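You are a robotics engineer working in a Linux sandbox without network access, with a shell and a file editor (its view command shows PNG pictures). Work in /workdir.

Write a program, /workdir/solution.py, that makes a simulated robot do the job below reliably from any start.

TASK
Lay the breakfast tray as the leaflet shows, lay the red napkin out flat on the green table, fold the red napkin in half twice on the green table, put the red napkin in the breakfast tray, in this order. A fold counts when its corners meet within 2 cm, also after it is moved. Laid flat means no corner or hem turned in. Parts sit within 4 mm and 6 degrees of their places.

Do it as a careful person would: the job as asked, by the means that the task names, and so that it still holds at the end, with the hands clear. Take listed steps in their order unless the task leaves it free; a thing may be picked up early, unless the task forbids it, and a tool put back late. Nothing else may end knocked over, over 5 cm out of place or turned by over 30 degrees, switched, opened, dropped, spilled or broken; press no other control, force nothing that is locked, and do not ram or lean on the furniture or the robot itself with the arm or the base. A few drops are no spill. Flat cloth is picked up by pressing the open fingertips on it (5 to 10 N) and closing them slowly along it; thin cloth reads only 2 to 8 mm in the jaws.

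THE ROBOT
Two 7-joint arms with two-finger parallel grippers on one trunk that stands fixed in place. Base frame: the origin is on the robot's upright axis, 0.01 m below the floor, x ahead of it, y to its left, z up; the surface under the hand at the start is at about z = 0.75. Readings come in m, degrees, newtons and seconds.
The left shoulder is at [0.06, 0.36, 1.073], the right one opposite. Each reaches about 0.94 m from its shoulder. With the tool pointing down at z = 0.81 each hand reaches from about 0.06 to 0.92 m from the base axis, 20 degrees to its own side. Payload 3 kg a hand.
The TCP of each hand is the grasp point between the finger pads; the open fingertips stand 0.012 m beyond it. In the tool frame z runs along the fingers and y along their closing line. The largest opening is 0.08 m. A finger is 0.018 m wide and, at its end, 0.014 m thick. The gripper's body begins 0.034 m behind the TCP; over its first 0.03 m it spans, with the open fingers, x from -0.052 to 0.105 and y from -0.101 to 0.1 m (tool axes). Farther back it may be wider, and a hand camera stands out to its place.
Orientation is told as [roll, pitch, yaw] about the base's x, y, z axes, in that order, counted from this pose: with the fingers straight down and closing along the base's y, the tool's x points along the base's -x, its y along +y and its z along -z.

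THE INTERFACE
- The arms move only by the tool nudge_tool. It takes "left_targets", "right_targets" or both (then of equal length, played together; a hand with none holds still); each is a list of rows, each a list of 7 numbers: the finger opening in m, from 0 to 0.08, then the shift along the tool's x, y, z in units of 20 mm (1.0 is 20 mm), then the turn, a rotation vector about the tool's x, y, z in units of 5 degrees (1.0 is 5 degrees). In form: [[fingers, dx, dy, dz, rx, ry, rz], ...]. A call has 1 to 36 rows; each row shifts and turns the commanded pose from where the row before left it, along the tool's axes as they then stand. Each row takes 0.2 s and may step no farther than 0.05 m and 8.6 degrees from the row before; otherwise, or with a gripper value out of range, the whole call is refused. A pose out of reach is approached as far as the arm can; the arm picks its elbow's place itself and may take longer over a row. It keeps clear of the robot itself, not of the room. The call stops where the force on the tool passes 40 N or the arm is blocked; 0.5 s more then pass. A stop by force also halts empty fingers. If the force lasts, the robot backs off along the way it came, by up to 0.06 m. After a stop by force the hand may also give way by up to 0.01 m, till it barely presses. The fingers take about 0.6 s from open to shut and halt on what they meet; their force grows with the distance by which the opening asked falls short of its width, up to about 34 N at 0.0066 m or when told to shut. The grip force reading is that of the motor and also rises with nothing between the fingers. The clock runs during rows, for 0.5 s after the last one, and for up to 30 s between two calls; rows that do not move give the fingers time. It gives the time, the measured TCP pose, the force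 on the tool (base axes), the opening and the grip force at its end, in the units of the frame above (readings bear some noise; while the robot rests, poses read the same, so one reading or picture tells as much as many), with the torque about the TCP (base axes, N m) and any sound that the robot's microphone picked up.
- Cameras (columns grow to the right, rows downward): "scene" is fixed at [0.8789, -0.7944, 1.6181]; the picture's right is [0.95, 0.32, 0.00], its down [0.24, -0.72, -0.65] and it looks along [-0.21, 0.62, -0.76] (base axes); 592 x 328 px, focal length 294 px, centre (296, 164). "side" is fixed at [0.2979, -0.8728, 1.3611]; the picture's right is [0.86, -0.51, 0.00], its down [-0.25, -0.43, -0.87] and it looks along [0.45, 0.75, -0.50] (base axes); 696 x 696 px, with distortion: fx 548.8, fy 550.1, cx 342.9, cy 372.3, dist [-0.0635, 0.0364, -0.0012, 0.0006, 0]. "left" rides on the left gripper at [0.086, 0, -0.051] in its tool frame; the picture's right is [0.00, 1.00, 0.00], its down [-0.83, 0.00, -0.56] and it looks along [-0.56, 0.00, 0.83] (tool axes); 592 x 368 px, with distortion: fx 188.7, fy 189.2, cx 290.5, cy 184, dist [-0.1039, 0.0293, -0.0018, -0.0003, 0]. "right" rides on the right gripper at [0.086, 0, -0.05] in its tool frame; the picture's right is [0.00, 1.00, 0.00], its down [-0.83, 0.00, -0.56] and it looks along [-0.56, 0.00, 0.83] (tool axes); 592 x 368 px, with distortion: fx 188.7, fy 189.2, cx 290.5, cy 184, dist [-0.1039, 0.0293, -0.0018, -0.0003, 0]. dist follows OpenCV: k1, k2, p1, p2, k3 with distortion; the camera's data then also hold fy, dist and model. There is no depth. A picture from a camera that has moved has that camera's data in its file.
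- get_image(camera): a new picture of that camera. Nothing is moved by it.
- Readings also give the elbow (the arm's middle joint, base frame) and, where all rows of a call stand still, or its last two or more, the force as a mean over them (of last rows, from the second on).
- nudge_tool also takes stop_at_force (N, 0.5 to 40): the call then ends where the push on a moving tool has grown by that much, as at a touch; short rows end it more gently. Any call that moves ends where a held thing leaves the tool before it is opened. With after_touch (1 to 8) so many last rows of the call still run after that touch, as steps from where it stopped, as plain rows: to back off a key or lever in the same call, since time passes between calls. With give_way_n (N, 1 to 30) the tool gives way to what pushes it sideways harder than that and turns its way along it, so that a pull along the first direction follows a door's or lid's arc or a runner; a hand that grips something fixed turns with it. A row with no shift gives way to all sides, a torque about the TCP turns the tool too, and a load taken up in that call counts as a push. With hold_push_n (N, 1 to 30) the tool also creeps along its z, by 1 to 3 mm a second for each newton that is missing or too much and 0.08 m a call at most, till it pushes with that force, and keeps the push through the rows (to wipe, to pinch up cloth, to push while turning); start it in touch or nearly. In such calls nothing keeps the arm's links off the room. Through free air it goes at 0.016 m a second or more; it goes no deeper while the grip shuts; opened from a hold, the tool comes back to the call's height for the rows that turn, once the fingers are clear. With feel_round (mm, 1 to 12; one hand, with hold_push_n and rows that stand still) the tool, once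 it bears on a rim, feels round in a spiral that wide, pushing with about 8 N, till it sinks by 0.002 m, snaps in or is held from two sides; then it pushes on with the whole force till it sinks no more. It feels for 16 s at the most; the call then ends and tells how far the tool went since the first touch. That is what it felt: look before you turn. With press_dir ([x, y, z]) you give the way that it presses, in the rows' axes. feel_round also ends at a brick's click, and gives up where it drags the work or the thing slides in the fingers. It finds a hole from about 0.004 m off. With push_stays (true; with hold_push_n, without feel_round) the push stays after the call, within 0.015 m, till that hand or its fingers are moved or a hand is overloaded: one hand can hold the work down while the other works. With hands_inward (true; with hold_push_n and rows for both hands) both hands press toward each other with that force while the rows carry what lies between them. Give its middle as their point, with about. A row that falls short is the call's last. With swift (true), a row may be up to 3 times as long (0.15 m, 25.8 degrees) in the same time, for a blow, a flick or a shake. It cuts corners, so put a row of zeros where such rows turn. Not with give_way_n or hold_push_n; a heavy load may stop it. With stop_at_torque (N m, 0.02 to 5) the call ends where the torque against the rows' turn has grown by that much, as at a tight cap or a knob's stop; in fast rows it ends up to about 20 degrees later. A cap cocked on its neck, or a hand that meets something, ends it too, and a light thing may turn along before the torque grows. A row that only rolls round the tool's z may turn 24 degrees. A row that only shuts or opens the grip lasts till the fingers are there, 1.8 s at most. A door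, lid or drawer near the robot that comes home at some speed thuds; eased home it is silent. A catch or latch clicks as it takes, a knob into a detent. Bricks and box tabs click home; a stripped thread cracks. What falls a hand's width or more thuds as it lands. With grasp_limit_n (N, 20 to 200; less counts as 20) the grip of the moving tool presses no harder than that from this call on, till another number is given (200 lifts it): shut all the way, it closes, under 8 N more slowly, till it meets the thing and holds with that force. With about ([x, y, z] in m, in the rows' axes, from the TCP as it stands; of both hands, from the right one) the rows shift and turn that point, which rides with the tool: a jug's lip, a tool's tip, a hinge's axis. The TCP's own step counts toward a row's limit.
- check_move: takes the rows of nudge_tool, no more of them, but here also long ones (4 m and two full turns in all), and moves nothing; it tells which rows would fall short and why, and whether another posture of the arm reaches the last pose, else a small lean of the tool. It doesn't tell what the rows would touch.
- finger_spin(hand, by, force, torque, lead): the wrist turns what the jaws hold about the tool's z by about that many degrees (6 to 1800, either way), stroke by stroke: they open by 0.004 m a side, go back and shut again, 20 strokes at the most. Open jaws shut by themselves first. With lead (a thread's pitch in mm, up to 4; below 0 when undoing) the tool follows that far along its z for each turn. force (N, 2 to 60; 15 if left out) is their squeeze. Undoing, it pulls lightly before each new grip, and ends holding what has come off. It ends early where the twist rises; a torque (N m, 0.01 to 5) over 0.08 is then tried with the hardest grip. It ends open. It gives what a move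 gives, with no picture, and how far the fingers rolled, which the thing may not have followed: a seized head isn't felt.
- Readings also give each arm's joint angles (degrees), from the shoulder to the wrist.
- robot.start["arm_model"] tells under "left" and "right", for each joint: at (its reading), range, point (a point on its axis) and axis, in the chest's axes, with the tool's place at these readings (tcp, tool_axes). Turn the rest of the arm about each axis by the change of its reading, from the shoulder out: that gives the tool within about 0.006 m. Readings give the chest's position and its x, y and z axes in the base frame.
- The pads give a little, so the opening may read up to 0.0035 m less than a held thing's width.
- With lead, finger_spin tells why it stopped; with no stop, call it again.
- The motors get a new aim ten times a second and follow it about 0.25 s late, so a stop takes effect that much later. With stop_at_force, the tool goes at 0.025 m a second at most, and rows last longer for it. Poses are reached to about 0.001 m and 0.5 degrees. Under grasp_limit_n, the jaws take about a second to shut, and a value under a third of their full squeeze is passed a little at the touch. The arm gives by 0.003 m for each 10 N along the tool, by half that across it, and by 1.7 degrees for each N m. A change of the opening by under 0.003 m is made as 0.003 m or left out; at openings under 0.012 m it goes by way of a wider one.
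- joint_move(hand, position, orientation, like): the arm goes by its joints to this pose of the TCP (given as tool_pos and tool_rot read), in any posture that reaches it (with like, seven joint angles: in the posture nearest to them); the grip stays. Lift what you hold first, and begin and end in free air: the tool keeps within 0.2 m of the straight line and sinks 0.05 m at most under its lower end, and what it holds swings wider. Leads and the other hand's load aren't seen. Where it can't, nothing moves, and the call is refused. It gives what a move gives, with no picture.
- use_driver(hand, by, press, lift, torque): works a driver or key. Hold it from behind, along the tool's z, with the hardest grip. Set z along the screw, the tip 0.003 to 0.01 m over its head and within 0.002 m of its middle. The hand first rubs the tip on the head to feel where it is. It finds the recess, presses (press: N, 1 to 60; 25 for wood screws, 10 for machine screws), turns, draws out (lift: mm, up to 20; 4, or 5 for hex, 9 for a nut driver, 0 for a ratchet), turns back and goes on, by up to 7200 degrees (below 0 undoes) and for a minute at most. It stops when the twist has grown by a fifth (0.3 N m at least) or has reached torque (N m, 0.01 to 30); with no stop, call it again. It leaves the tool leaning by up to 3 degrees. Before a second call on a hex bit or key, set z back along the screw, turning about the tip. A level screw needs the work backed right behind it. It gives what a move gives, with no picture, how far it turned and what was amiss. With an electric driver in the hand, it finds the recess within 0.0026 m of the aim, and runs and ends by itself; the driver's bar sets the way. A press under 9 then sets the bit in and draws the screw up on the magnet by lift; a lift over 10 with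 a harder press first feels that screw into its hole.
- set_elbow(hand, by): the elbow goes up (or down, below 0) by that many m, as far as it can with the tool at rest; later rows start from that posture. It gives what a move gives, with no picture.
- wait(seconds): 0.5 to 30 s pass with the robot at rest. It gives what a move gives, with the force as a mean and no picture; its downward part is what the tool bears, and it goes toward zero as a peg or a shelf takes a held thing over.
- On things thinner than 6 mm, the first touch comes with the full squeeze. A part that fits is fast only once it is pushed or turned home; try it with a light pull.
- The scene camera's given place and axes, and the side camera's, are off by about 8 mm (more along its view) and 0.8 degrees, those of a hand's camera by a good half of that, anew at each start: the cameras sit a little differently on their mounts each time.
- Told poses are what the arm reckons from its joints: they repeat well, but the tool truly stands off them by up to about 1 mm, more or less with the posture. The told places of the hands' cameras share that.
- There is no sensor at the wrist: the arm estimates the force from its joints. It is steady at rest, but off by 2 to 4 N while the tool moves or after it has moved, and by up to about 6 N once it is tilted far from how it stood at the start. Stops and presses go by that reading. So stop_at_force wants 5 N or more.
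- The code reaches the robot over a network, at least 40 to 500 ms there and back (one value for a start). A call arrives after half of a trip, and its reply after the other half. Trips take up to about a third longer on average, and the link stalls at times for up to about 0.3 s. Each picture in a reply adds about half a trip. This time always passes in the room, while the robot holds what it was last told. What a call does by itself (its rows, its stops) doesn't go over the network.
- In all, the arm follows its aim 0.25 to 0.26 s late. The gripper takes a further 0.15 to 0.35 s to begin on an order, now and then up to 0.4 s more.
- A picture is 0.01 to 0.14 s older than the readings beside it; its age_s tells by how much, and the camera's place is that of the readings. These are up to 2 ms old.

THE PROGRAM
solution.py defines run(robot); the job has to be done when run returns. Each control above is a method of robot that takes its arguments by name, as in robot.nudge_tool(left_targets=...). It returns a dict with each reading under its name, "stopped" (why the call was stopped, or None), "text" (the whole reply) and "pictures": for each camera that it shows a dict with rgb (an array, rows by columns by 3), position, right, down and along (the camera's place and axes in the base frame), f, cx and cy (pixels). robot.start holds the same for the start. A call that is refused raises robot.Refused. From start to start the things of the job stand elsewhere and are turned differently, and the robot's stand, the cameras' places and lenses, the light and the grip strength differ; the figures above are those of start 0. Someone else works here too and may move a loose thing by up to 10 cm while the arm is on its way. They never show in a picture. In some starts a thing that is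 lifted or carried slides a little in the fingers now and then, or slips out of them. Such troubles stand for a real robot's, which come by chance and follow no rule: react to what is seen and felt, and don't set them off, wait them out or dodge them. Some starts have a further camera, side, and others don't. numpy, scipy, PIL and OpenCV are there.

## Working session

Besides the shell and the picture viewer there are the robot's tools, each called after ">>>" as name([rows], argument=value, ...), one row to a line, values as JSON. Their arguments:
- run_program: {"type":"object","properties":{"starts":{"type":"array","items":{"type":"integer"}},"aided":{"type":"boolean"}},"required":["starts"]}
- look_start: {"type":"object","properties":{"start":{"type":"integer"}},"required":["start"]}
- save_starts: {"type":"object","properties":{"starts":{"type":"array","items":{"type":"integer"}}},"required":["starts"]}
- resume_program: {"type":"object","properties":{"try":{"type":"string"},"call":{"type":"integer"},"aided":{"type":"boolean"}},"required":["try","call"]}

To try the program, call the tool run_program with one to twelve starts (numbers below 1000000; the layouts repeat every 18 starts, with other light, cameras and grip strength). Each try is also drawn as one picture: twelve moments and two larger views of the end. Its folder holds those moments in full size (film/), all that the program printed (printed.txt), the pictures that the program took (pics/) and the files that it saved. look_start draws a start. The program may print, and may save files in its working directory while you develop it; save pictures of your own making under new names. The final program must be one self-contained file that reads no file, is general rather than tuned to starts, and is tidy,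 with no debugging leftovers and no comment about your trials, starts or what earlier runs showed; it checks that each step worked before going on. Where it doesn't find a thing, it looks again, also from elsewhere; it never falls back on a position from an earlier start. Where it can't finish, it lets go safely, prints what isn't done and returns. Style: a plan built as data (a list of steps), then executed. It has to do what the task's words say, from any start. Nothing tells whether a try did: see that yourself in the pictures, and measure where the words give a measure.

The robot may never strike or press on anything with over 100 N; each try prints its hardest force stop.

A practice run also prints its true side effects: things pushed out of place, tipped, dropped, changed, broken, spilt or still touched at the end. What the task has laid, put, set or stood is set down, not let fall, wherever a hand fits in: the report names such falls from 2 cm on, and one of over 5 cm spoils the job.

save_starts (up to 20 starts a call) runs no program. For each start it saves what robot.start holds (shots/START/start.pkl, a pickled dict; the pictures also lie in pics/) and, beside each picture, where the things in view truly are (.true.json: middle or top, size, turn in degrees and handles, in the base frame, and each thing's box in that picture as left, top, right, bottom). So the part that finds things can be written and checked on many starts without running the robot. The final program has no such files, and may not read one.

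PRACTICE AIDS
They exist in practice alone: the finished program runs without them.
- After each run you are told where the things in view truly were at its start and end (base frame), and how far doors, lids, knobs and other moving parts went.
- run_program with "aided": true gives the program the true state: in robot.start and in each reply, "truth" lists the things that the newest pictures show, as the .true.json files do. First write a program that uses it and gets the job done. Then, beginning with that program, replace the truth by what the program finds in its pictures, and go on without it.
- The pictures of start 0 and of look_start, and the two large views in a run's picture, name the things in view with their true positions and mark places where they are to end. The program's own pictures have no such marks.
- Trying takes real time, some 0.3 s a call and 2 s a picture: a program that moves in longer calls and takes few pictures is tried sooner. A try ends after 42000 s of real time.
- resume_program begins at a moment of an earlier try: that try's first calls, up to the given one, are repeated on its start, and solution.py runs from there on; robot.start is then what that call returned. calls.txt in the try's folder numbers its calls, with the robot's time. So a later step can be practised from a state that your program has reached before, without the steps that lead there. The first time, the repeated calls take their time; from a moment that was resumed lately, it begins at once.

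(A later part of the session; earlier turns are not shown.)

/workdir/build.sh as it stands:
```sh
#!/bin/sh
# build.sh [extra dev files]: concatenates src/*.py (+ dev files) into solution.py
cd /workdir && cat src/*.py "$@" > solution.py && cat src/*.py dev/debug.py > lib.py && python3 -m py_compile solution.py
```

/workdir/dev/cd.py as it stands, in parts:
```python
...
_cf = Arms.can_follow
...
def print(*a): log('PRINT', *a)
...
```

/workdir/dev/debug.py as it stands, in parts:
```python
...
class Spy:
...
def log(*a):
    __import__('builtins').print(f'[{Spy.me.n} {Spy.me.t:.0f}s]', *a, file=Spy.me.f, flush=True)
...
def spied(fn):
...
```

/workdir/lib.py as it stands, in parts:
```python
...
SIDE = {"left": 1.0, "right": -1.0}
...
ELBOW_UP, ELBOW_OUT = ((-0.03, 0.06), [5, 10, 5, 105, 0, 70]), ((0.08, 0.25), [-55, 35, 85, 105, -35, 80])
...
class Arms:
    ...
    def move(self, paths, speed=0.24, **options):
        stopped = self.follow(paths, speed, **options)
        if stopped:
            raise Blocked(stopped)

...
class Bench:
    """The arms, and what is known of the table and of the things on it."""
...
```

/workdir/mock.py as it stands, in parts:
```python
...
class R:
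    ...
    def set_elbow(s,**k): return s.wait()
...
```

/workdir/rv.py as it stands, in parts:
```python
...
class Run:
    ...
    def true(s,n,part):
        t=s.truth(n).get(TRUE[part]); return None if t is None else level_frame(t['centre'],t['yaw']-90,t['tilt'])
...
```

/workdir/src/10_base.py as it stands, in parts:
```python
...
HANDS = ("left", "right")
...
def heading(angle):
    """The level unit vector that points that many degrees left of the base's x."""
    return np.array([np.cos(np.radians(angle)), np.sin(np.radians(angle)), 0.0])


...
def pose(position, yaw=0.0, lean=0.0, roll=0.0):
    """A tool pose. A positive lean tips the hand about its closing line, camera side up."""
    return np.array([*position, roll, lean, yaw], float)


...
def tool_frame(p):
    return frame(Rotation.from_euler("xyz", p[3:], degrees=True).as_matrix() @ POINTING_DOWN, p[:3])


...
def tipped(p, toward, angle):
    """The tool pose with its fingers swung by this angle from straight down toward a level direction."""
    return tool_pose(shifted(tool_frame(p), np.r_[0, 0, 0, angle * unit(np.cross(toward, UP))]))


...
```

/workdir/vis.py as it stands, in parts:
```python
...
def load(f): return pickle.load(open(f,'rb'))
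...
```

View /workdir/pics/a.png

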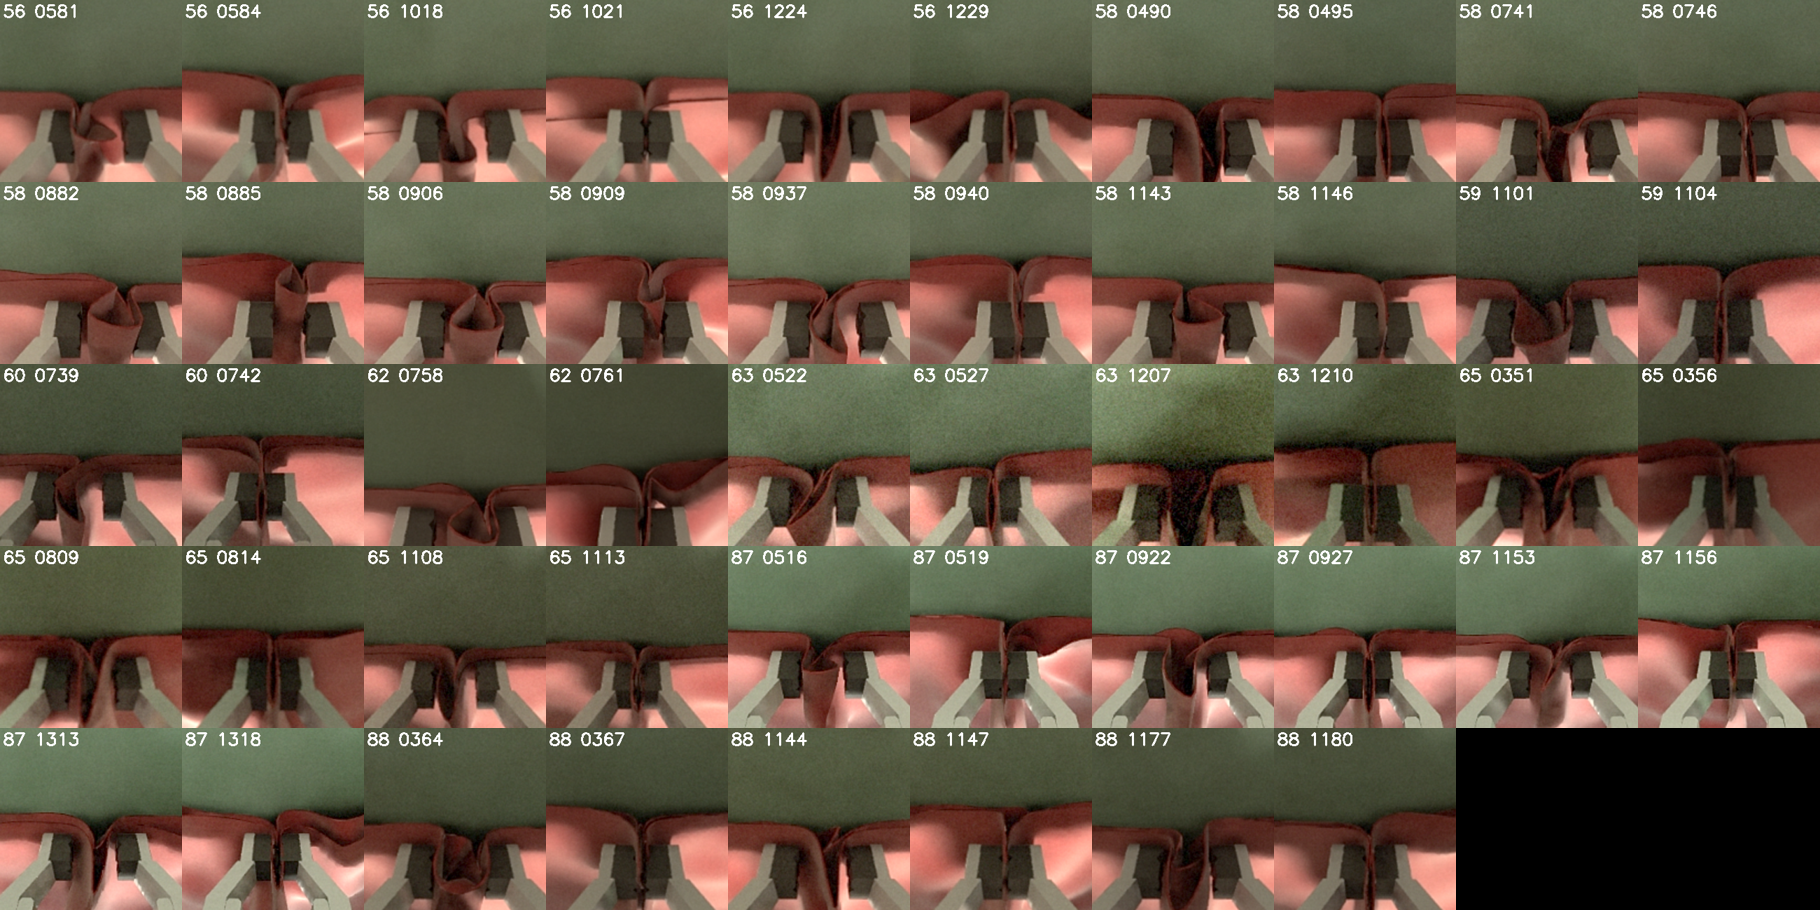

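```bash
cd /workdir
sed -n 1,140p src/10_base.py | sed -n '20,140p'; sed -n '1,165p' src/60_bench.py
```

```text
UP = np.array([0.0, 0.0, 1.0])


class Setback(Exception):
    """An attempt did not work out; the step may be tried again."""


class Blocked(Setback):
    """An arm did not get where it was sent."""


class Undone(Setback):
    """The napkin has to be laid out afresh."""


# ---------------------------------------------------------------- geometry

def norm(v):
    return np.linalg.norm(v, axis=-1)


def unit(v):
    return v / np.maximum(norm(v), 1e-12)[..., None]


def heading(angle):
    """The level unit vector that points that many degrees left of the base's x."""
    return np.array([np.cos(np.radians(angle)), np.sin(np.radians(angle)), 0.0])


def bearing(v):
    return np.degrees(np.arctan2(v[1], v[0]))


def wrapped(angle, middle=0.0, period=360.0):
    return (angle - middle + period / 2) % period - period / 2 + middle


def angle_between(a, b):
    return np.degrees(np.arccos(np.clip(np.sum(unit(a) * unit(b), -1), -1, 1)))


def frame(rotation, origin):
    result = np.eye(4)
    result[:3, :3], result[:3, 3] = rotation, origin
    return result


def level_frame(origin, yaw=0.0, tilt=0.0):
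    """A frame whose z leans by tilt toward the heading yaw."""
    return frame(Rotation.from_euler("yz", [tilt, yaw], degrees=True).as_matrix(), origin)


def shifted(start, by):
    """The frame moved by by[:3] and turned about its own origin by the rotation vector by[3:]."""
    turn = cv2.Rodrigues(np.radians(np.asarray(by[3:6], float)))[0]
    return frame(turn @ start[:3, :3], start[:3, 3] + by[:3])


def inverse(f):
    return frame(f[:3, :3].T, -f[:3, :3].T @ f[:3, 3])


def placed(f, points):
    return np.asarray(points, float) @ f[:3, :3].T + f[:3, 3]


def pose(position, yaw=0.0, lean=0.0, roll=0.0):
    """A tool pose. A positive lean tips the hand about its closing line, camera side up."""
    return np.array([*position, roll, lean, yaw], float)


def raised(p, by):
    result = np.array(p, float)
    result[2] += by
    return result


def at_height(p, z):
    return raised(p, z - p[2])


POINTING_DOWN = np.diag([-1.0, 1.0, -1.0])


def tool_frame(p):
    return frame(Rotation.from_euler("xyz", p[3:], degrees=True).as_matrix() @ POINTING_DOWN, p[:3])


def tool_pose(f):
    return np.r_[f[:3, 3], Rotation.from_matrix(f[:3, :3] @ POINTING_DOWN).as_euler("xyz", degrees=True)]


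def tipped(p, toward, angle):
    """The tool pose with its fingers swung by this angle from straight down toward a level direction."""
    return tool_pose(shifted(tool_frame(p), np.r_[0, 0, 0, angle * unit(np.cross(toward, UP))]))


def carried(p, motion):
    """The tool pose after a level motion, given as a frame."""
    return np.r_[placed(motion, p[:3]), p[3:5], p[5] + bearing(motion[:, 0])]


def box(xs, ys, zs, spacing=1.0):
    """A lattice of points that fills the box with these ranges."""
    axes = [np.linspace(a, b, int(abs(b - a) / spacing) + 2) for a, b in (xs, ys, zs)]
    return np.array(list(product(*axes)))


def circle(radius, z, count):
    """Points and counter-clockwise tangents of a level circle round the z axis."""
    a = np.linspace(0, 2 * np.pi, count, endpoint=False)
    return (np.c_[radius * np.cos(a), radius * np.sin(a), np.full(count, z)],
            np.c_[-np.sin(a), np.cos(a), np.zeros(count)])


# ---------------------------------------------------------------- the workplace

TALL, LOW, HEAP = 0.28, 0.02, 0.07
OVER_THINGS = 0.13
STANDPOINTS = [[(0.0, 0.0, 0.34), (0.09, 0.08, 0.34)],
               [(-0.06, -0.08, 0.3), (0.12, 0.0, 0.24)],
               [(-0.05, 0.14, 0.24), (0.12, 0.15, 0.24), (0.0, -0.12, 0.34)]]


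class Bench:
    """The arms, and what is known of the table and of the things on it."""

    def __init__(self, robot):
        self.robot, self.arms = robot, Arms(robot)
        self.table = self.table_half = self.tray = self.chart = self.heights = None
        self.views, self.parts, self.laid, self.tried = [], {}, set(), []
        self.napkin, self.creases, self.last_held, self.outcomes = None, np.zeros(2), [], []

    @property
    def top(self):
        return self.table[2, 3]

    def get_bearings(self):
        """Find the table and the tray, and calibrate the hands' cameras."""
        arms = self.arms
        if min(arms.gap.values()) < OPEN:
            arms.jaws(dict.fromkeys(HANDS, OPEN))
        first = [arms.look(hand) for hand in HANDS]
        scene = View(self.robot.get_image(camera="scene")["pictures"]["scene"])
        self.table, self.table_half = find_table(first + [scene], 0.75)
        views = self.look_from_above()
        for pair in zip(first, views):
            calibrate_on_pads(pair)
        self.table, self.table_half = find_table(views, self.top)
        tray = find_tray(views, Chart(views, self.table, self.table_half - 0.02, 0.003))
        views += self.look_at_tray(tray)
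        self.tray = calibrate_on_tray(views, tray)
        if support(views[2:], tray_outline, self.tray)[0] < 0.3:
            raise Setback("the tray could not be measured")
        self.table, self.table_half = find_table(views[:2], self.tray[2, 3])
        self.map_table(views[:2])

    def look_from_above(self, ahead=0.0, aside=0.0, height=0.34):
        x, y = min(self.table[0, 3] - 0.08, 0.56) + ahead, self.table[1, 3] + 0.02 + aside
        self.arms.raise_elbows()
        self.travel({hand: pose([x - (hand == "right") * max(ahead, 0), y + 0.24 * SIDE[hand], self.top + height],
                                0, 20) for hand in HANDS})
        return [self.arms.look(hand) for hand in HANDS]

    def look_around(self, standpoints):
        return [view for standpoint in standpoints for view in self.look_from_above(*standpoint)]

    def look_at_tray(self, tray):
        views = []
        for point, yaw, lean in (([0.05, 0, 0.15], 0, 15), ([0.06, 0.05, 0.13], 60, 0)):
            self.arms.go("right", pose(placed(tray, point), bearing(tray[:, 0]) + yaw, lean))
            views.append(self.arms.look("right"))
        return views

    def survey(self, standpoints):
        """Look over the whole table, measure the tray and chart what stands where."""
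        views = self.look_around(standpoints)
        if support(views, tray_border, self.tray)[0] < 0.4:
            tray = find_tray(views, Chart(views, self.table, self.table_half - 0.02, 0.003))
            tray[2, 3] = self.top
            self.note_tray(tray)
        close = self.look_at_tray(self.tray)
        for view, part in product(close, self.laid):
            view.ignore(placed(self.parts[part], part.skin))
        _, tray = best_shift(close, tray_outline, self.tray, square_of_shifts(0.006, 0.001))
        self.note_tray(refined(close, tray_outline, tray, [0.003, 0.003, 0, 0, 0, 1], (4, 2)))
        self.map_table(views)

    def follow_tray(self, views):
        """Measure the tray anew by what shows of its border, in case it was nudged."""
        turned = [self.tray @ level_frame([0, 0, 0], turn) for turn in range(-9, 10, 3)]
        score, tray = max((best_shift(views, tray_border, tray, square_of_shifts(0.045, 0.003)) for tray in turned),
                          key=lambda result: result[0])
        if score < 0.25:
            raise Setback("the tray is not in view")
        self.note_tray(refined(views, tray_border, tray, [0.005, 0.005, 0, 0, 0, 2], (4, 2)))
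        self.map_table(self.views)

    def note_tray(self, tray):
        for part in self.laid:
            self.parts[part] = tray @ inverse(self.tray) @ self.parts[part]
        self.tray = tray

    def map_table(self, views):
        """Chart the table: how high the tray, the leaflet and other things stand on it."""
        self.views = views
        self.chart = chart = Chart(views, self.table, self.table_half - 0.012, 0.003)
        in_tray = placed(inverse(self.tray), chart.points)[..., :2]
        self.on_tray = (abs(in_tray) < TRAY_HALF + 0.004).all(-1)
        hollow = (abs(in_tray - TRAY_BED[:2]) < TRAY_BED_HALF).all(-1)
        hollow |= np.any([norm(in_tray - well[:2]) < 0.004 for well in WELLS], axis=0)
        self.ground = np.select([hollow, self.on_tray], [TRAY_FLOOR, TRAY_TOP])
        others = ndimage.binary_fill_holes(~chart.bare & ~chart.cloth & ~self.on_tray) & ~chart.cloth
        self.tall = others & (chart.distance_to(chart.opened(others, 0.05)) < 0.025)
        leaning = np.minimum(LOW + 3.2 * chart.cell * np.cumsum(self.tall, axis=0), TALL)
        low = chart.opened(others & chart.covered & (chart.distance_to(chart.cloth) > 0.025), 0.006)
        self.fixed = np.select([self.tall, low], [leaning, LOW], self.ground)
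        self.note_heights()

    def note_heights(self, without=None):
        """Make the maps of what a hand must stay above: with a narrow and with a wide berth."""
        heights = self.fixed.astype(np.float32)
        for part, where in sorted(self.parts.items(), key=lambda item: item[0] is not without):
            skin = placed(where, part.skin)
            apart = norm((self.chart.points - where[:3, 3])[..., :2]) - norm((skin - where[:3, 3])[:, :2]).max()
            if part is not without:
                heights[apart < 0] = skin[:, 2].max() - self.top
            elif skin[:, 2].min() < self.top + 0.003:
                heights[(apart < 0.03) & ~self.tall & ~self.on_tray] = 0
        self.heights = [cv2.dilate(heights, cv2.getStructuringElement(cv2.MORPH_ELLIPSE, (n, n))) for n in (3, 7, 13)]

    def clearance(self, points, berth=0):
        return (points[..., 2] - self.top - self.chart.read(self.heights[berth], points)).min()

    def room(self, hand, p):
        """By how much the pose is within reach, and the hand and its wrist clear of things and of the wall behind."""
        body = np.vstack([placed(tool_frame(p), HAND_BODY), placed(self.arms.wrist_frame(hand, p), UNDER_WRIST)])
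        return min(self.arms.ease(hand, p), self.clearance(body, 1) - 0.008, self.before_wall(body).min())

    def before_wall(self, points):
        return self.table_half[0] - 0.005 - (points - self.table[:3, 3]) @ self.table[:3, 0]

    def within_edges(self, points):
        return (self.table_half - abs(placed(inverse(self.table), points)[..., :2])).min(axis=-1)

    def reaching(self, hand, point, yaw):
        """The pose at this point with the fingers down, or leaning no more than it takes to have room there."""
        upright, outward = pose(point, yaw), self.arms.outward(hand, point)
        if self.room(hand, upright) > 0.004:
            return upright
        poses = [pose(point, yaw, lean) for lean in sorted(range(-18, 25, 3), key=abs)]
        if point[2] > self.top + 0.09 and norm(outward) > 0.5:
            poses += [tipped(upright, outward, tilt) for tilt in range(3, 61, 3)]
        return max(poses, key=lambda p: min(self.room(hand, p), 0.006))

    def times_tried(self, p):
        """How often fingers have stood about like this of late, to no avail."""
        return sum(norm(q[:2] - p[:2]) < 0.025 and abs(wrapped(q[5] - p[5], 0, 180)) < 25 for q in self.tried)

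    def aloft(self, hand, p, height):
        """The pose raised to at least this height, and moved in or out as far as the arm needs there."""
        up, outward = at_height(p, max(p[2], self.top + height)), np.r_[unit(self.arms.outward(hand, p)), 0, 0, 0]
        return max((up + by * outward for by in (0, 0.02, -0.02, 0.04, -0.04)),
                   key=lambda q: min(self.arms.ease(hand, q), 0.005))

    def route(self, hand, goal, height):
        """Up, across and down to the goal, in a bow toward the robot if something tall is in the way."""
        start, goal = self.arms.aim[hand], self.arms.unwound(hand, goal)
        up, over = (self.aloft(hand, p, height) for p in (start, goal))
        for bow in (0.0, 0.06, 0.12, 0.2):
            back = np.r_[-bow * self.table[:3, 0], 0, 0, 0]
            way = [up, 0.8 * up + 0.2 * over + back, 0.2 * up + 0.8 * over + back, over]
            passed = np.vstack([np.linspace(a, b, 8)[1:] for a, b in zip(way, way[1:])])[2:-3]
            if self.heights is None or min(self.clearance(placed(tool_frame(p), HAND_BODY), 1) for p in passed) > 0:
                break
        return way + [goal]

    def travel(self, goals, height=OVER_THINGS, speed=0.24):
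        self.arms.move({hand: self.route(hand, goal, height) for hand, goal in goals.items()}, speed)
```

```bash
cd /workdir && cat > dev/e17.py <<'E'
def grip(h, x, z, rho, lam, y0=0.0, half=.078, yaw=0):
    return tipped(pose([x - SIDE[h] * half * np.sin(np.radians(yaw)), y0 + SIDE[h] * half, .736 + z], yaw - 90 * SIDE[h], lam), heading(yaw), rho)
def run(robot):
    b = Bench(robot); a = b.arms; seen = set()
    for name, post in (('up', ELBOW_UP), ('out', ELBOW_OUT)):
        a.move({h: [grip(h, .45, .25, 0, 0, half=.15)] for h in HANDS})
        for h in HANDS: a.set_elbow(h, post)
        log('K', name, a.state['left_joint angles'], a.state['right_joint angles'])
        for x, y0 in ((.25, 0), (.25, -.08), (.31, 0), (.39, 0)):
            out = []
            for lam in (0, 15, 30):
                best = 0
                for rho in (20, 30, 40, 50, 60, 75):
                    ok = _cf(a, {h: [grip(h, x + .1, .15, 0, lam, y0), grip(h, x, .05, rho / 2, lam, y0), grip(h, x - .005, .008, rho, lam, y0)] for h in HANDS})
                    if not ok:
                        t = Spy.me.checked.replace('\n', ' '); log('  why', name, x, y0, lam, rho, t[:330]); break
                    best = rho
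                out.append(best)
            log('K', name, x, y0, out)
run = spied(run)
E
./build.sh dev/debug.py dev/cd.py dev/e17.py; grep -n "HAND_BODY =" -B3 -A12 src/20_shapes.py
```

```text
11-    [[9.3, 49.1, 9.2], [9.3, 38.8, 9.0]], [[9.2, 49.2, -6.0], [9.2, 49.4, 8.9]],
12-    [[-8.9, 40.0, -5.5], [-8.9, 49.3, -5.5]], [[-8.0, 40.1, 0.7], [-9.0, 40.0, -5.7]],
13-    [[-5.9, 39.8, 11.3], [-7.8, 39.8, 7.6]]])
14:HAND_BODY = np.vstack([box((-0.019, 0.019), (-0.104, 0.104), (-0.06, -0.034), 0.016),
15-                       box((-0.032, 0.032), (-0.104, 0.104), (-0.11, -0.07), 0.03),
16-                       box((-0.052, -0.03), (-0.02, 0.02), (-0.083, -0.043), 0.016),
17-                       box((0.06, 0.108), (-0.02, 0.02), (-0.085, -0.046), 0.016),
18-                       box((-0.02, 0.02), (-0.088, 0.088), (-0.16, -0.13)),
19-                       box((-0.05, 0.05), (-0.06, 0.06), (-0.26, -0.14), 0.045)])
20-# The left forearm's core and wrist's underside, in a level frame at the top of the hand, x away from the shoulder.
21-FOREARM = np.vstack([[0, 0, 0], [-0.088, -0.04, 0], box((-0.36, -0.14), (-0.078, 0), (0, 0), 0.05)[::2]])
22-FOREARM_RADIUS = 0.045
23-UNDER_WRIST = box((-0.18, -0.02), (-0.13, 0.055), (-0.045, -0.045), 0.06)[::2]
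24-LINE_OF_SIGHT = np.linspace([0.08, 0, -0.045], [0.03, 0, 0.0], 8)
25-
26-TRAY_HALF = np.array([0.158, 0.124])
```

>>> run_program(starts=[65], aided=true)

```text
start 65: the program ran to its end; ended at 36 s after 51 calls; force stops 0; side effects: none; picture: runs/118_start65/film.png
truly, at the start (base frame, m): blue juice glass middle [0.69, 0.158, 0.777], turned 138.0 degrees; white egg cup middle [0.7, 0.368, 0.762], turned 107.0 degrees; small honey jar middle [0.317, 0.18, 0.759], turned 57.0 degrees; salt shaker middle [0.509, 0.31, 0.768], turned 9.0 degrees; white egg middle [0.595, 0.274, 0.756], turned -123.0 degrees; red napkin middle [0.553, 0.045, 0.756], its own corners [[0.477, 0.12, 0.748], [0.458, 0.016, 0.739], [0.521, -0.022, 0.757], [0.635, 0.11, 0.736]], 26% lying open; green table top [0.617, 0.005, 0.736], turned -84.0 degrees; breakfast tray top [0.471, -0.339, 0.742], turned -84.0 degrees; breakfast tray leaflet middle [0.846, -0.22, 0.868], turned -89.0 degrees; egg rest middle [0.323, 0.384, 0.743], turned -84.0 degrees; breakfast tray middle [0.505, -0.335, 0.745], turned -84.0 degrees
truly, at the end (base frame, m): blue juice glass middle [0.69, 0.158, 0.777], turned 138.0 degrees; white egg cup middle [0.7, 0.368, 0.762], turned 107.0 degrees; small honey jar middle [0.317, 0.18, 0.759], turned 57.0 degrees; salt shaker middle [0.509, 0.31, 0.768], turned 9.0 degrees; white egg middle [0.595, 0.274, 0.756], turned -123.0 degrees; red napkin middle [0.553, 0.045, 0.756], its own corners [[0.477, 0.12, 0.748], [0.458, 0.016, 0.739], [0.521, -0.022, 0.757], [0.635, 0.11, 0.736]], 26% lying open; green table top [0.617, 0.005, 0.736], turned -84.0 degrees; breakfast tray top [0.471, -0.339, 0.742], turned -84.0 degrees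; breakfast tray middle [0.505, -0.335, 0.745], turned -84.0 degrees; egg rest middle [0.323, 0.384, 0.743], turned -84.0 degrees; breakfast tray leaflet middle [0.846, -0.22, 0.868], turned -89.0 degrees
```

```bash
cd /workdir && grep "\] K" runs/118*/log.txt; grep why runs/118*/log.txt | cut -c10-300 | awk 'NR%2==1'
```

```text
[4 6s] K up [19.7, -11.2, 8.7, 144.8, 1.9, 46.1, -63.2] [19.3, -11.3, 9.1, 144.9, 2.5, 46.0, -63.7]
[8 6s] K up 0.25 0 [20, 0, 0]
[12 6s] K up 0.25 -0.08 [20, 0, 0]
[18 6s] K up 0.31 0 [40, 0, 0]
[26 6s] K up 0.39 0 [75, 0, 0]
[29 26s] K out [-83.4, 28.0, 112.4, 143.0, -32.7, 53.3, -37.3] [-83.5, 27.8, 112.6, 143.0, -32.6, 53.4, -37.7]
[33 26s] K out 0.25 0 [20, 0, 0]
[37 26s] K out 0.25 -0.08 [20, 0, 0]
[43 26s] K out 0.31 0 [40, 0, 0]
[51 26s] K out 0.39 0 [75, 0, 0]
why up 0.25 0 0 30 left hand would fall short: row 9 (row 9: the arm would meet the robot's body; short by 0.011 m and 4.0 degrees; no clear posture reaches the last pose from here; it does with the tool turned by [0.0, 15.0, 0.0] degrees about the base axes) right hand would fall short: ro
why up 0.25 0 30 20 left hand would fall short: row 3, 4 (row 3: the arm would meet the other arm; short by 0.037 m and 7.0 degrees; no clear posture reaches the last pose from here; it does with the tool turned by [-3.0, 13.0, 7.0] degrees about the base axes) right hand would fall short: 
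 why up 0.25 -0.08 15 20 left hand would fall short: row 5 (row 5: the arm would meet the other arm; short by 0.032 m and 2.0 degrees; no clear posture reaches the last pose from here; it does with the tool turned by [-1.0, 14.0, 4.0] degrees about the base axes) right hand would fall short
 why up 0.31 0 0 50 left hand would fall short: row 9 (row 9: the arm would meet the robot's body; short by 0.007 m and 4.0 degrees; no clear posture reaches the last pose from here; it does with the tool turned by [0.0, 15.0, 0.0] degrees about the base axes) right hand would fall short: r
 why up 0.31 0 30 20 left hand would fall short: row 3, 4 (row 3: the arm would meet the other arm; short by 0.023 m and 5.0 degrees; another posture of the arm reaches the last pose) right hand would fall short: row 3, 4 (row 3: the arm would meet the other arm; short by 0.032 m and 8.0 de
 why up 0.39 0 30 20 left hand would fall short: row 3, 4 (row 3: the arm would meet the other arm; short by 0.023 m and 5.0 degrees; another posture of the arm reaches the last pose) right hand would fall short: row 3, 4 (row 3: the arm would meet the other arm; short by 0.032 m and 8.0 de
  why out 0.25 0 15 20 left hand would fall short: row 4 (row 4: the arm would meet the other arm; short by 0.036 m and 3.0 degrees; no clear posture reaches the last pose from here; it does with the tool turned by [-1.0, 14.0, 4.0] degrees about the base axes) right hand would fall short: 
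  why out 0.25 -0.08 0 30 left hand would fall short: row 10 (row 10: the arm would meet the robot's body; short by 0.011 m and 4.0 degrees; no clear posture reaches the last pose from here; it does with the tool turned by [0.0, 15.0, 0.0] degrees about the base axes) right hand would fall 
  why out 0.25 -0.08 30 20 left hand would fall short: row 3, 4 (row 3: the arm would meet the other arm; short by 0.013 m and 2.0 degrees; no clear posture reaches the last pose from here; it does with the tool turned by [-3.0, 13.0, 7.0] degrees about the base axes) right hand would fall 
  why out 0.31 0 15 20 left hand would fall short: row 3 (row 3: the arm would meet the other arm; short by 0.023 m and 3.0 degrees; another posture of the arm reaches the last pose) right hand would fall short: row 3 (row 3: the arm would meet the other arm; short by 0.023 m and 3.0 degree
  why out 0.39 0 15 20 left hand would fall short: row 3 (row 3: the arm would meet the other arm; short by 0.032 m and 4.0 degrees; another posture of the arm reaches the last pose) right hand would fall short: row 3, 4, 8 (row 3: the arm would meet the other arm; short by 0.022 m and 2.0 
```

View /workdir/runs/118_start65/film.png

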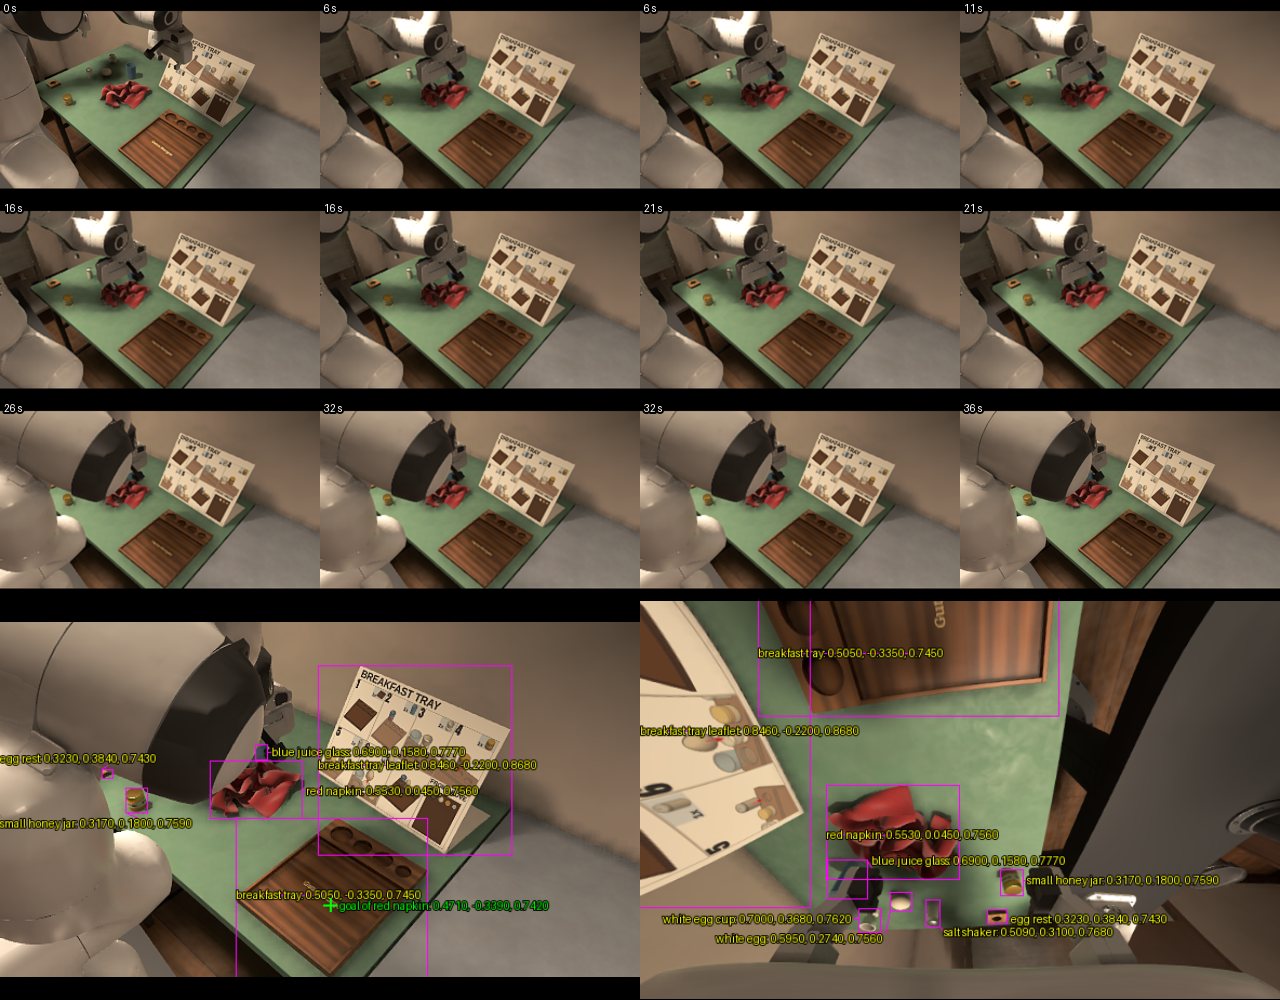

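```bash
cd /workdir && cat > dev/e17.py <<'E'
def grip(h, x, z, rho, psi, y0=0.0, half=.08):
    return pose([x, y0 + SIDE[h] * half, .736 + z], -(90 + psi) * SIDE[h], 0, rho * SIDE[h])
def grip2(h, x, z, rho, psi, y0=0.0, half=.08):
    return pose([x, y0 + SIDE[h] * half, .736 + z], (90 - psi) * SIDE[h], 0, -rho * SIDE[h])
def run(robot):
    b = Bench(robot); a = b.arms
    log('K', tool_frame(grip('left', .3, 0, 45, 45))[:3, 2], tool_frame(grip2('left', .3, 0, 45, 45))[:3, 2], [j['range'] for j in (lambda m: m['joints'] if 'joints' in m else [v for v in m.values() if isinstance(v, dict)])(robot.start['arm_model']['left'])])
    for g, name, post in ((grip, 'up', ELBOW_UP), (grip2, 'up', ELBOW_UP), (grip, 'out', ELBOW_OUT), (grip2, 'out', ELBOW_OUT)):
        a.move({h: [g(h, .45, .25, 0, 0 if g is grip else 70, half=.17)] for h in HANDS})
        for h in HANDS: a.set_elbow(h, post)
        log('K', g.__name__, name, a.state['left_joint angles'])
        for x in (.24, .30):
            out = []
            for psi in (30, 45, 60, 75):
                best = 0; t = ''
                for rho in (30, 40, 50, 60, 75):
                    ok = _cf(a, {h: [g(h, x + .1, .15, 15, psi, half=.15), g(h, x, .05, rho, psi, half=.11), g(h, x, .008, rho, psi)] for h in HANDS})
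                    if not ok: t = Spy.me.checked; t = t[t.index('(') + 8:].split(';'); t = t[0][-22:] + '/' + t[2][:8]; break
                    best = rho
                out.append((best, t))
            log('K', x, out)
run = spied(run)
E
./build.sh dev/debug.py dev/cd.py dev/e17.py; python3 - <<'E'
import pickle,glob,json
d=pickle.load(open(sorted(glob.glob('/workdir/shots/*/start.pkl'))[0],'rb')); print(d['arm_model']['left'])
import numpy as np
out=[]
for s in range(18):
    for t in (lambda j:j if isinstance(j,list) else j.get('things',[]))(json.load(open(glob.glob(f'/workdir/shots/{s}/pics/*scene*.true.json')[0]))):
        if t['name']=='green table': c=t.get('top'); y=np.radians(t['yaw']+90); out.append((s,round(c[0]-.35/np.cos(y)+c[1]*np.tan(y),3),round(c[1]+.49,2),round(t['yaw']+90)))
print(out)
E
```

```text
{'at': [5.17, 4.04, 4.05, 125.4, -0.41, 50.7, 9.5], 'range': [[-164.0, 164.0], [-99.0, 99.0], [-164.0, 164.0], [6.0, 174.0], [-164.0, 164.0], [-33.0, 179.0], [-209.0, 119.0]], 'point': [[0.06, 0.36, 0.0], [0.06, 0.36, 0.0], [0.0822, 0.358, 0.3152], [0.1634, 0.3448, 0.3094], [0.5078, 0.288, 0.1292], [0.5078, 0.288, 0.1292], [0.5943, 0.2736, 0.022]], 'axis': [[0.0, 0.0, -1.0], [0.0901, 0.9959, 0.0], [-0.0702, 0.0064, -0.9975], [0.1601, 0.9871, -0.005], [-0.7619, 0.1268, 0.6351], [0.1646, 0.9864, 0.0006], [0.0021, -0.0009, 1.0]], 'slides': [False, False, False, False, False, False, False], 'tcp': [0.5941, 0.2737, -0.078], 'tool_axes': [[-1.0, -0.0004, 0.0021], [-0.0004, 1.0, 0.0009], [-0.0021, 0.0009, -1.0]]}
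[(0, np.float64(0.415), 0.52, 1), (1, np.float64(0.267), 0.32, 12), (2, np.float64(0.381), 0.54, 10), (3, np.float64(0.246), 0.43, 3), (4, np.float64(0.395), 0.46, -6), (5, np.float64(0.338), 0.34, -11), (6, np.float64(0.373), 0.35, -10), (7, np.float64(0.303), 0.36, 2), (8, np.float64(0.307), 0.37, -5), (9, np.float64(0.294), 0.43, 4), (10, np.float64(0.215), 0.35, -1), (11, np.float64(0.367), 0.41, 6), (12, np.float64(0.261), 0.45, 4), (13, np.float64(0.377), 0.56, 5), (14, np.float64(0.424), 0.42, 2), (15, np.float64(0.424), 0.39, -6), (16, np.float64(0.279), 0.23, -5), (17, np.float64(0.414), 0.56, 9)]
```

```bash
cd /workdir && ls && wc -l src/* && cat dev/e17.py && cat build.sh
```

```text
J.pkl
__pycache__
ba.pkl
ba.py
build.sh
cc.py
dev
ed.py
ex.sh
f2.py
f3.py
flat.pkl
fv.py
jt.py
lay.py
lg.sh
lib.py
ln.sh
mem.sh
mock.py
mont.py
nl.sh
pad.py
pad2.py
pics
q.py
runs
rv.py
sh.py
shots
sm.py
solution.py
sq.py
src
src_old1
src_old10
src_old11
src_old2
src_old3
src_old4
src_old5
src_old6
src_old7
src_old8
src_old9
start0
sv.py
t1.py
t10.py
t11.py
t12.py
t13.py
t14.py
t15.py
t16.py
t17.py
t18.py
t19.py
t1b.py
t2.py
t20.py
t21.py
t22.py
t23.py
t24.py
t25.py
t26.py
t27.py
t3.py
t4.py
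t5.py
t6.py
t7.py
t8.py
t9.py
t_list.py
tc.py
tops.py
tv1.py
tv2.py
tv3.py
tv4.py
tv5.py
vis.py
   135 src/10_base.py
   134 src/20_shapes.py
   179 src/30_view.py
   179 src/40_world.py
   185 src/50_arms.py
   190 src/60_bench.py
   336 src/70_parts.py
   155 src/80_cloth.py
   288 src/85_lift.py
   465 src/90_napkin.py
    67 src/95_plan.py
  2313 total
def grip(h, x, z, rho, psi, y0=0.0, half=.08):
    return pose([x, y0 + SIDE[h] * half, .736 + z], -(90 + psi) * SIDE[h], 0, rho * SIDE[h])
def grip2(h, x, z, rho, psi, y0=0.0, half=.08):
    return pose([x, y0 + SIDE[h] * half, .736 + z], (90 - psi) * SIDE[h], 0, -rho * SIDE[h])
def run(robot):
    b = Bench(robot); a = b.arms
    log('K', tool_frame(grip('left', .3, 0, 45, 45))[:3, 2], tool_frame(grip2('left', .3, 0, 45, 45))[:3, 2], [j['range'] for j in (lambda m: m['joints'] if 'joints' in m else [v for v in m.values() if isinstance(v, dict)])(robot.start['arm_model']['left'])])
    for g, name, post in ((grip, 'up', ELBOW_UP), (grip2, 'up', ELBOW_UP), (grip, 'out', ELBOW_OUT), (grip2, 'out', ELBOW_OUT)):
        a.move({h: [g(h, .45, .25, 0, 0 if g is grip else 70, half=.17)] for h in HANDS})
        for h in HANDS: a.set_elbow(h, post)
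        log('K', g.__name__, name, a.state['left_joint angles'])
        for x in (.24, .30):
            out = []
            for psi in (30, 45, 60, 75):
                best = 0; t = ''
                for rho in (30, 40, 50, 60, 75):
                    ok = _cf(a, {h: [g(h, x + .1, .15, 15, psi, half=.15), g(h, x, .05, rho, psi, half=.11), g(h, x, .008, rho, psi)] for h in HANDS})
                    if not ok: t = Spy.me.checked; t = t[t.index('(') + 8:].split(';'); t = t[0][-22:] + '/' + t[2][:8]; break
                    best = rho
                out.append((best, t))
            log('K', x, out)
run = spied(run)
#!/bin/sh
# build.sh [extra dev files]: concatenates src/*.py (+ dev files) into solution.py
cd /workdir && cat src/*.py "$@" > solution.py && cat src/*.py dev/debug.py > lib.py && python3 -m py_compile solution.py
```

>>> run_program(starts=[65], aided=true)

```text
start 65: the program ran to its end; ended at 65 s after 87 calls; force stops 0; side effects: none; picture: runs/119_start65/film.png
truly, at the start (base frame, m): blue juice glass middle [0.69, 0.158, 0.777], turned 138.0 degrees; white egg cup middle [0.7, 0.368, 0.762], turned 107.0 degrees; small honey jar middle [0.317, 0.18, 0.759], turned 57.0 degrees; salt shaker middle [0.509, 0.31, 0.768], turned 9.0 degrees; white egg middle [0.595, 0.274, 0.756], turned -123.0 degrees; red napkin middle [0.553, 0.045, 0.756], its own corners [[0.477, 0.12, 0.748], [0.458, 0.016, 0.739], [0.521, -0.022, 0.757], [0.635, 0.11, 0.736]], 26% lying open; green table top [0.617, 0.005, 0.736], turned -84.0 degrees; breakfast tray top [0.471, -0.339, 0.742], turned -84.0 degrees; breakfast tray leaflet middle [0.846, -0.22, 0.868], turned -89.0 degrees; egg rest middle [0.323, 0.384, 0.743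], turned -84.0 degrees; breakfast tray middle [0.505, -0.335, 0.745], turned -84.0 degrees
truly, at the end (base frame, m): blue juice glass middle [0.69, 0.158, 0.777], turned 138.0 degrees; white egg cup middle [0.7, 0.368, 0.762], turned 107.0 degrees; small honey jar middle [0.317, 0.18, 0.759], turned 57.0 degrees; salt shaker middle [0.509, 0.31, 0.768], turned 9.0 degrees; white egg middle [0.595, 0.274, 0.756], turned -123.0 degrees; red napkin middle [0.553, 0.045, 0.756], its own corners [[0.477, 0.12, 0.748], [0.458, 0.016, 0.739], [0.521, -0.022, 0.757], [0.635, 0.11, 0.736]], 26% lying open; green table top [0.617, 0.005, 0.736], turned -84.0 degrees; breakfast tray top [0.471, -0.339, 0.742], turned -84.0 degrees; breakfast tray middle [0.505, -0.335, 0.745], turned -84.0 degrees; egg rest middle [0.323, 0.384, 0.743], turned -84.0 degrees; breakfast tray leaflet middle [0.846, -0.22, 0.868], turned -89.0 degrees
```

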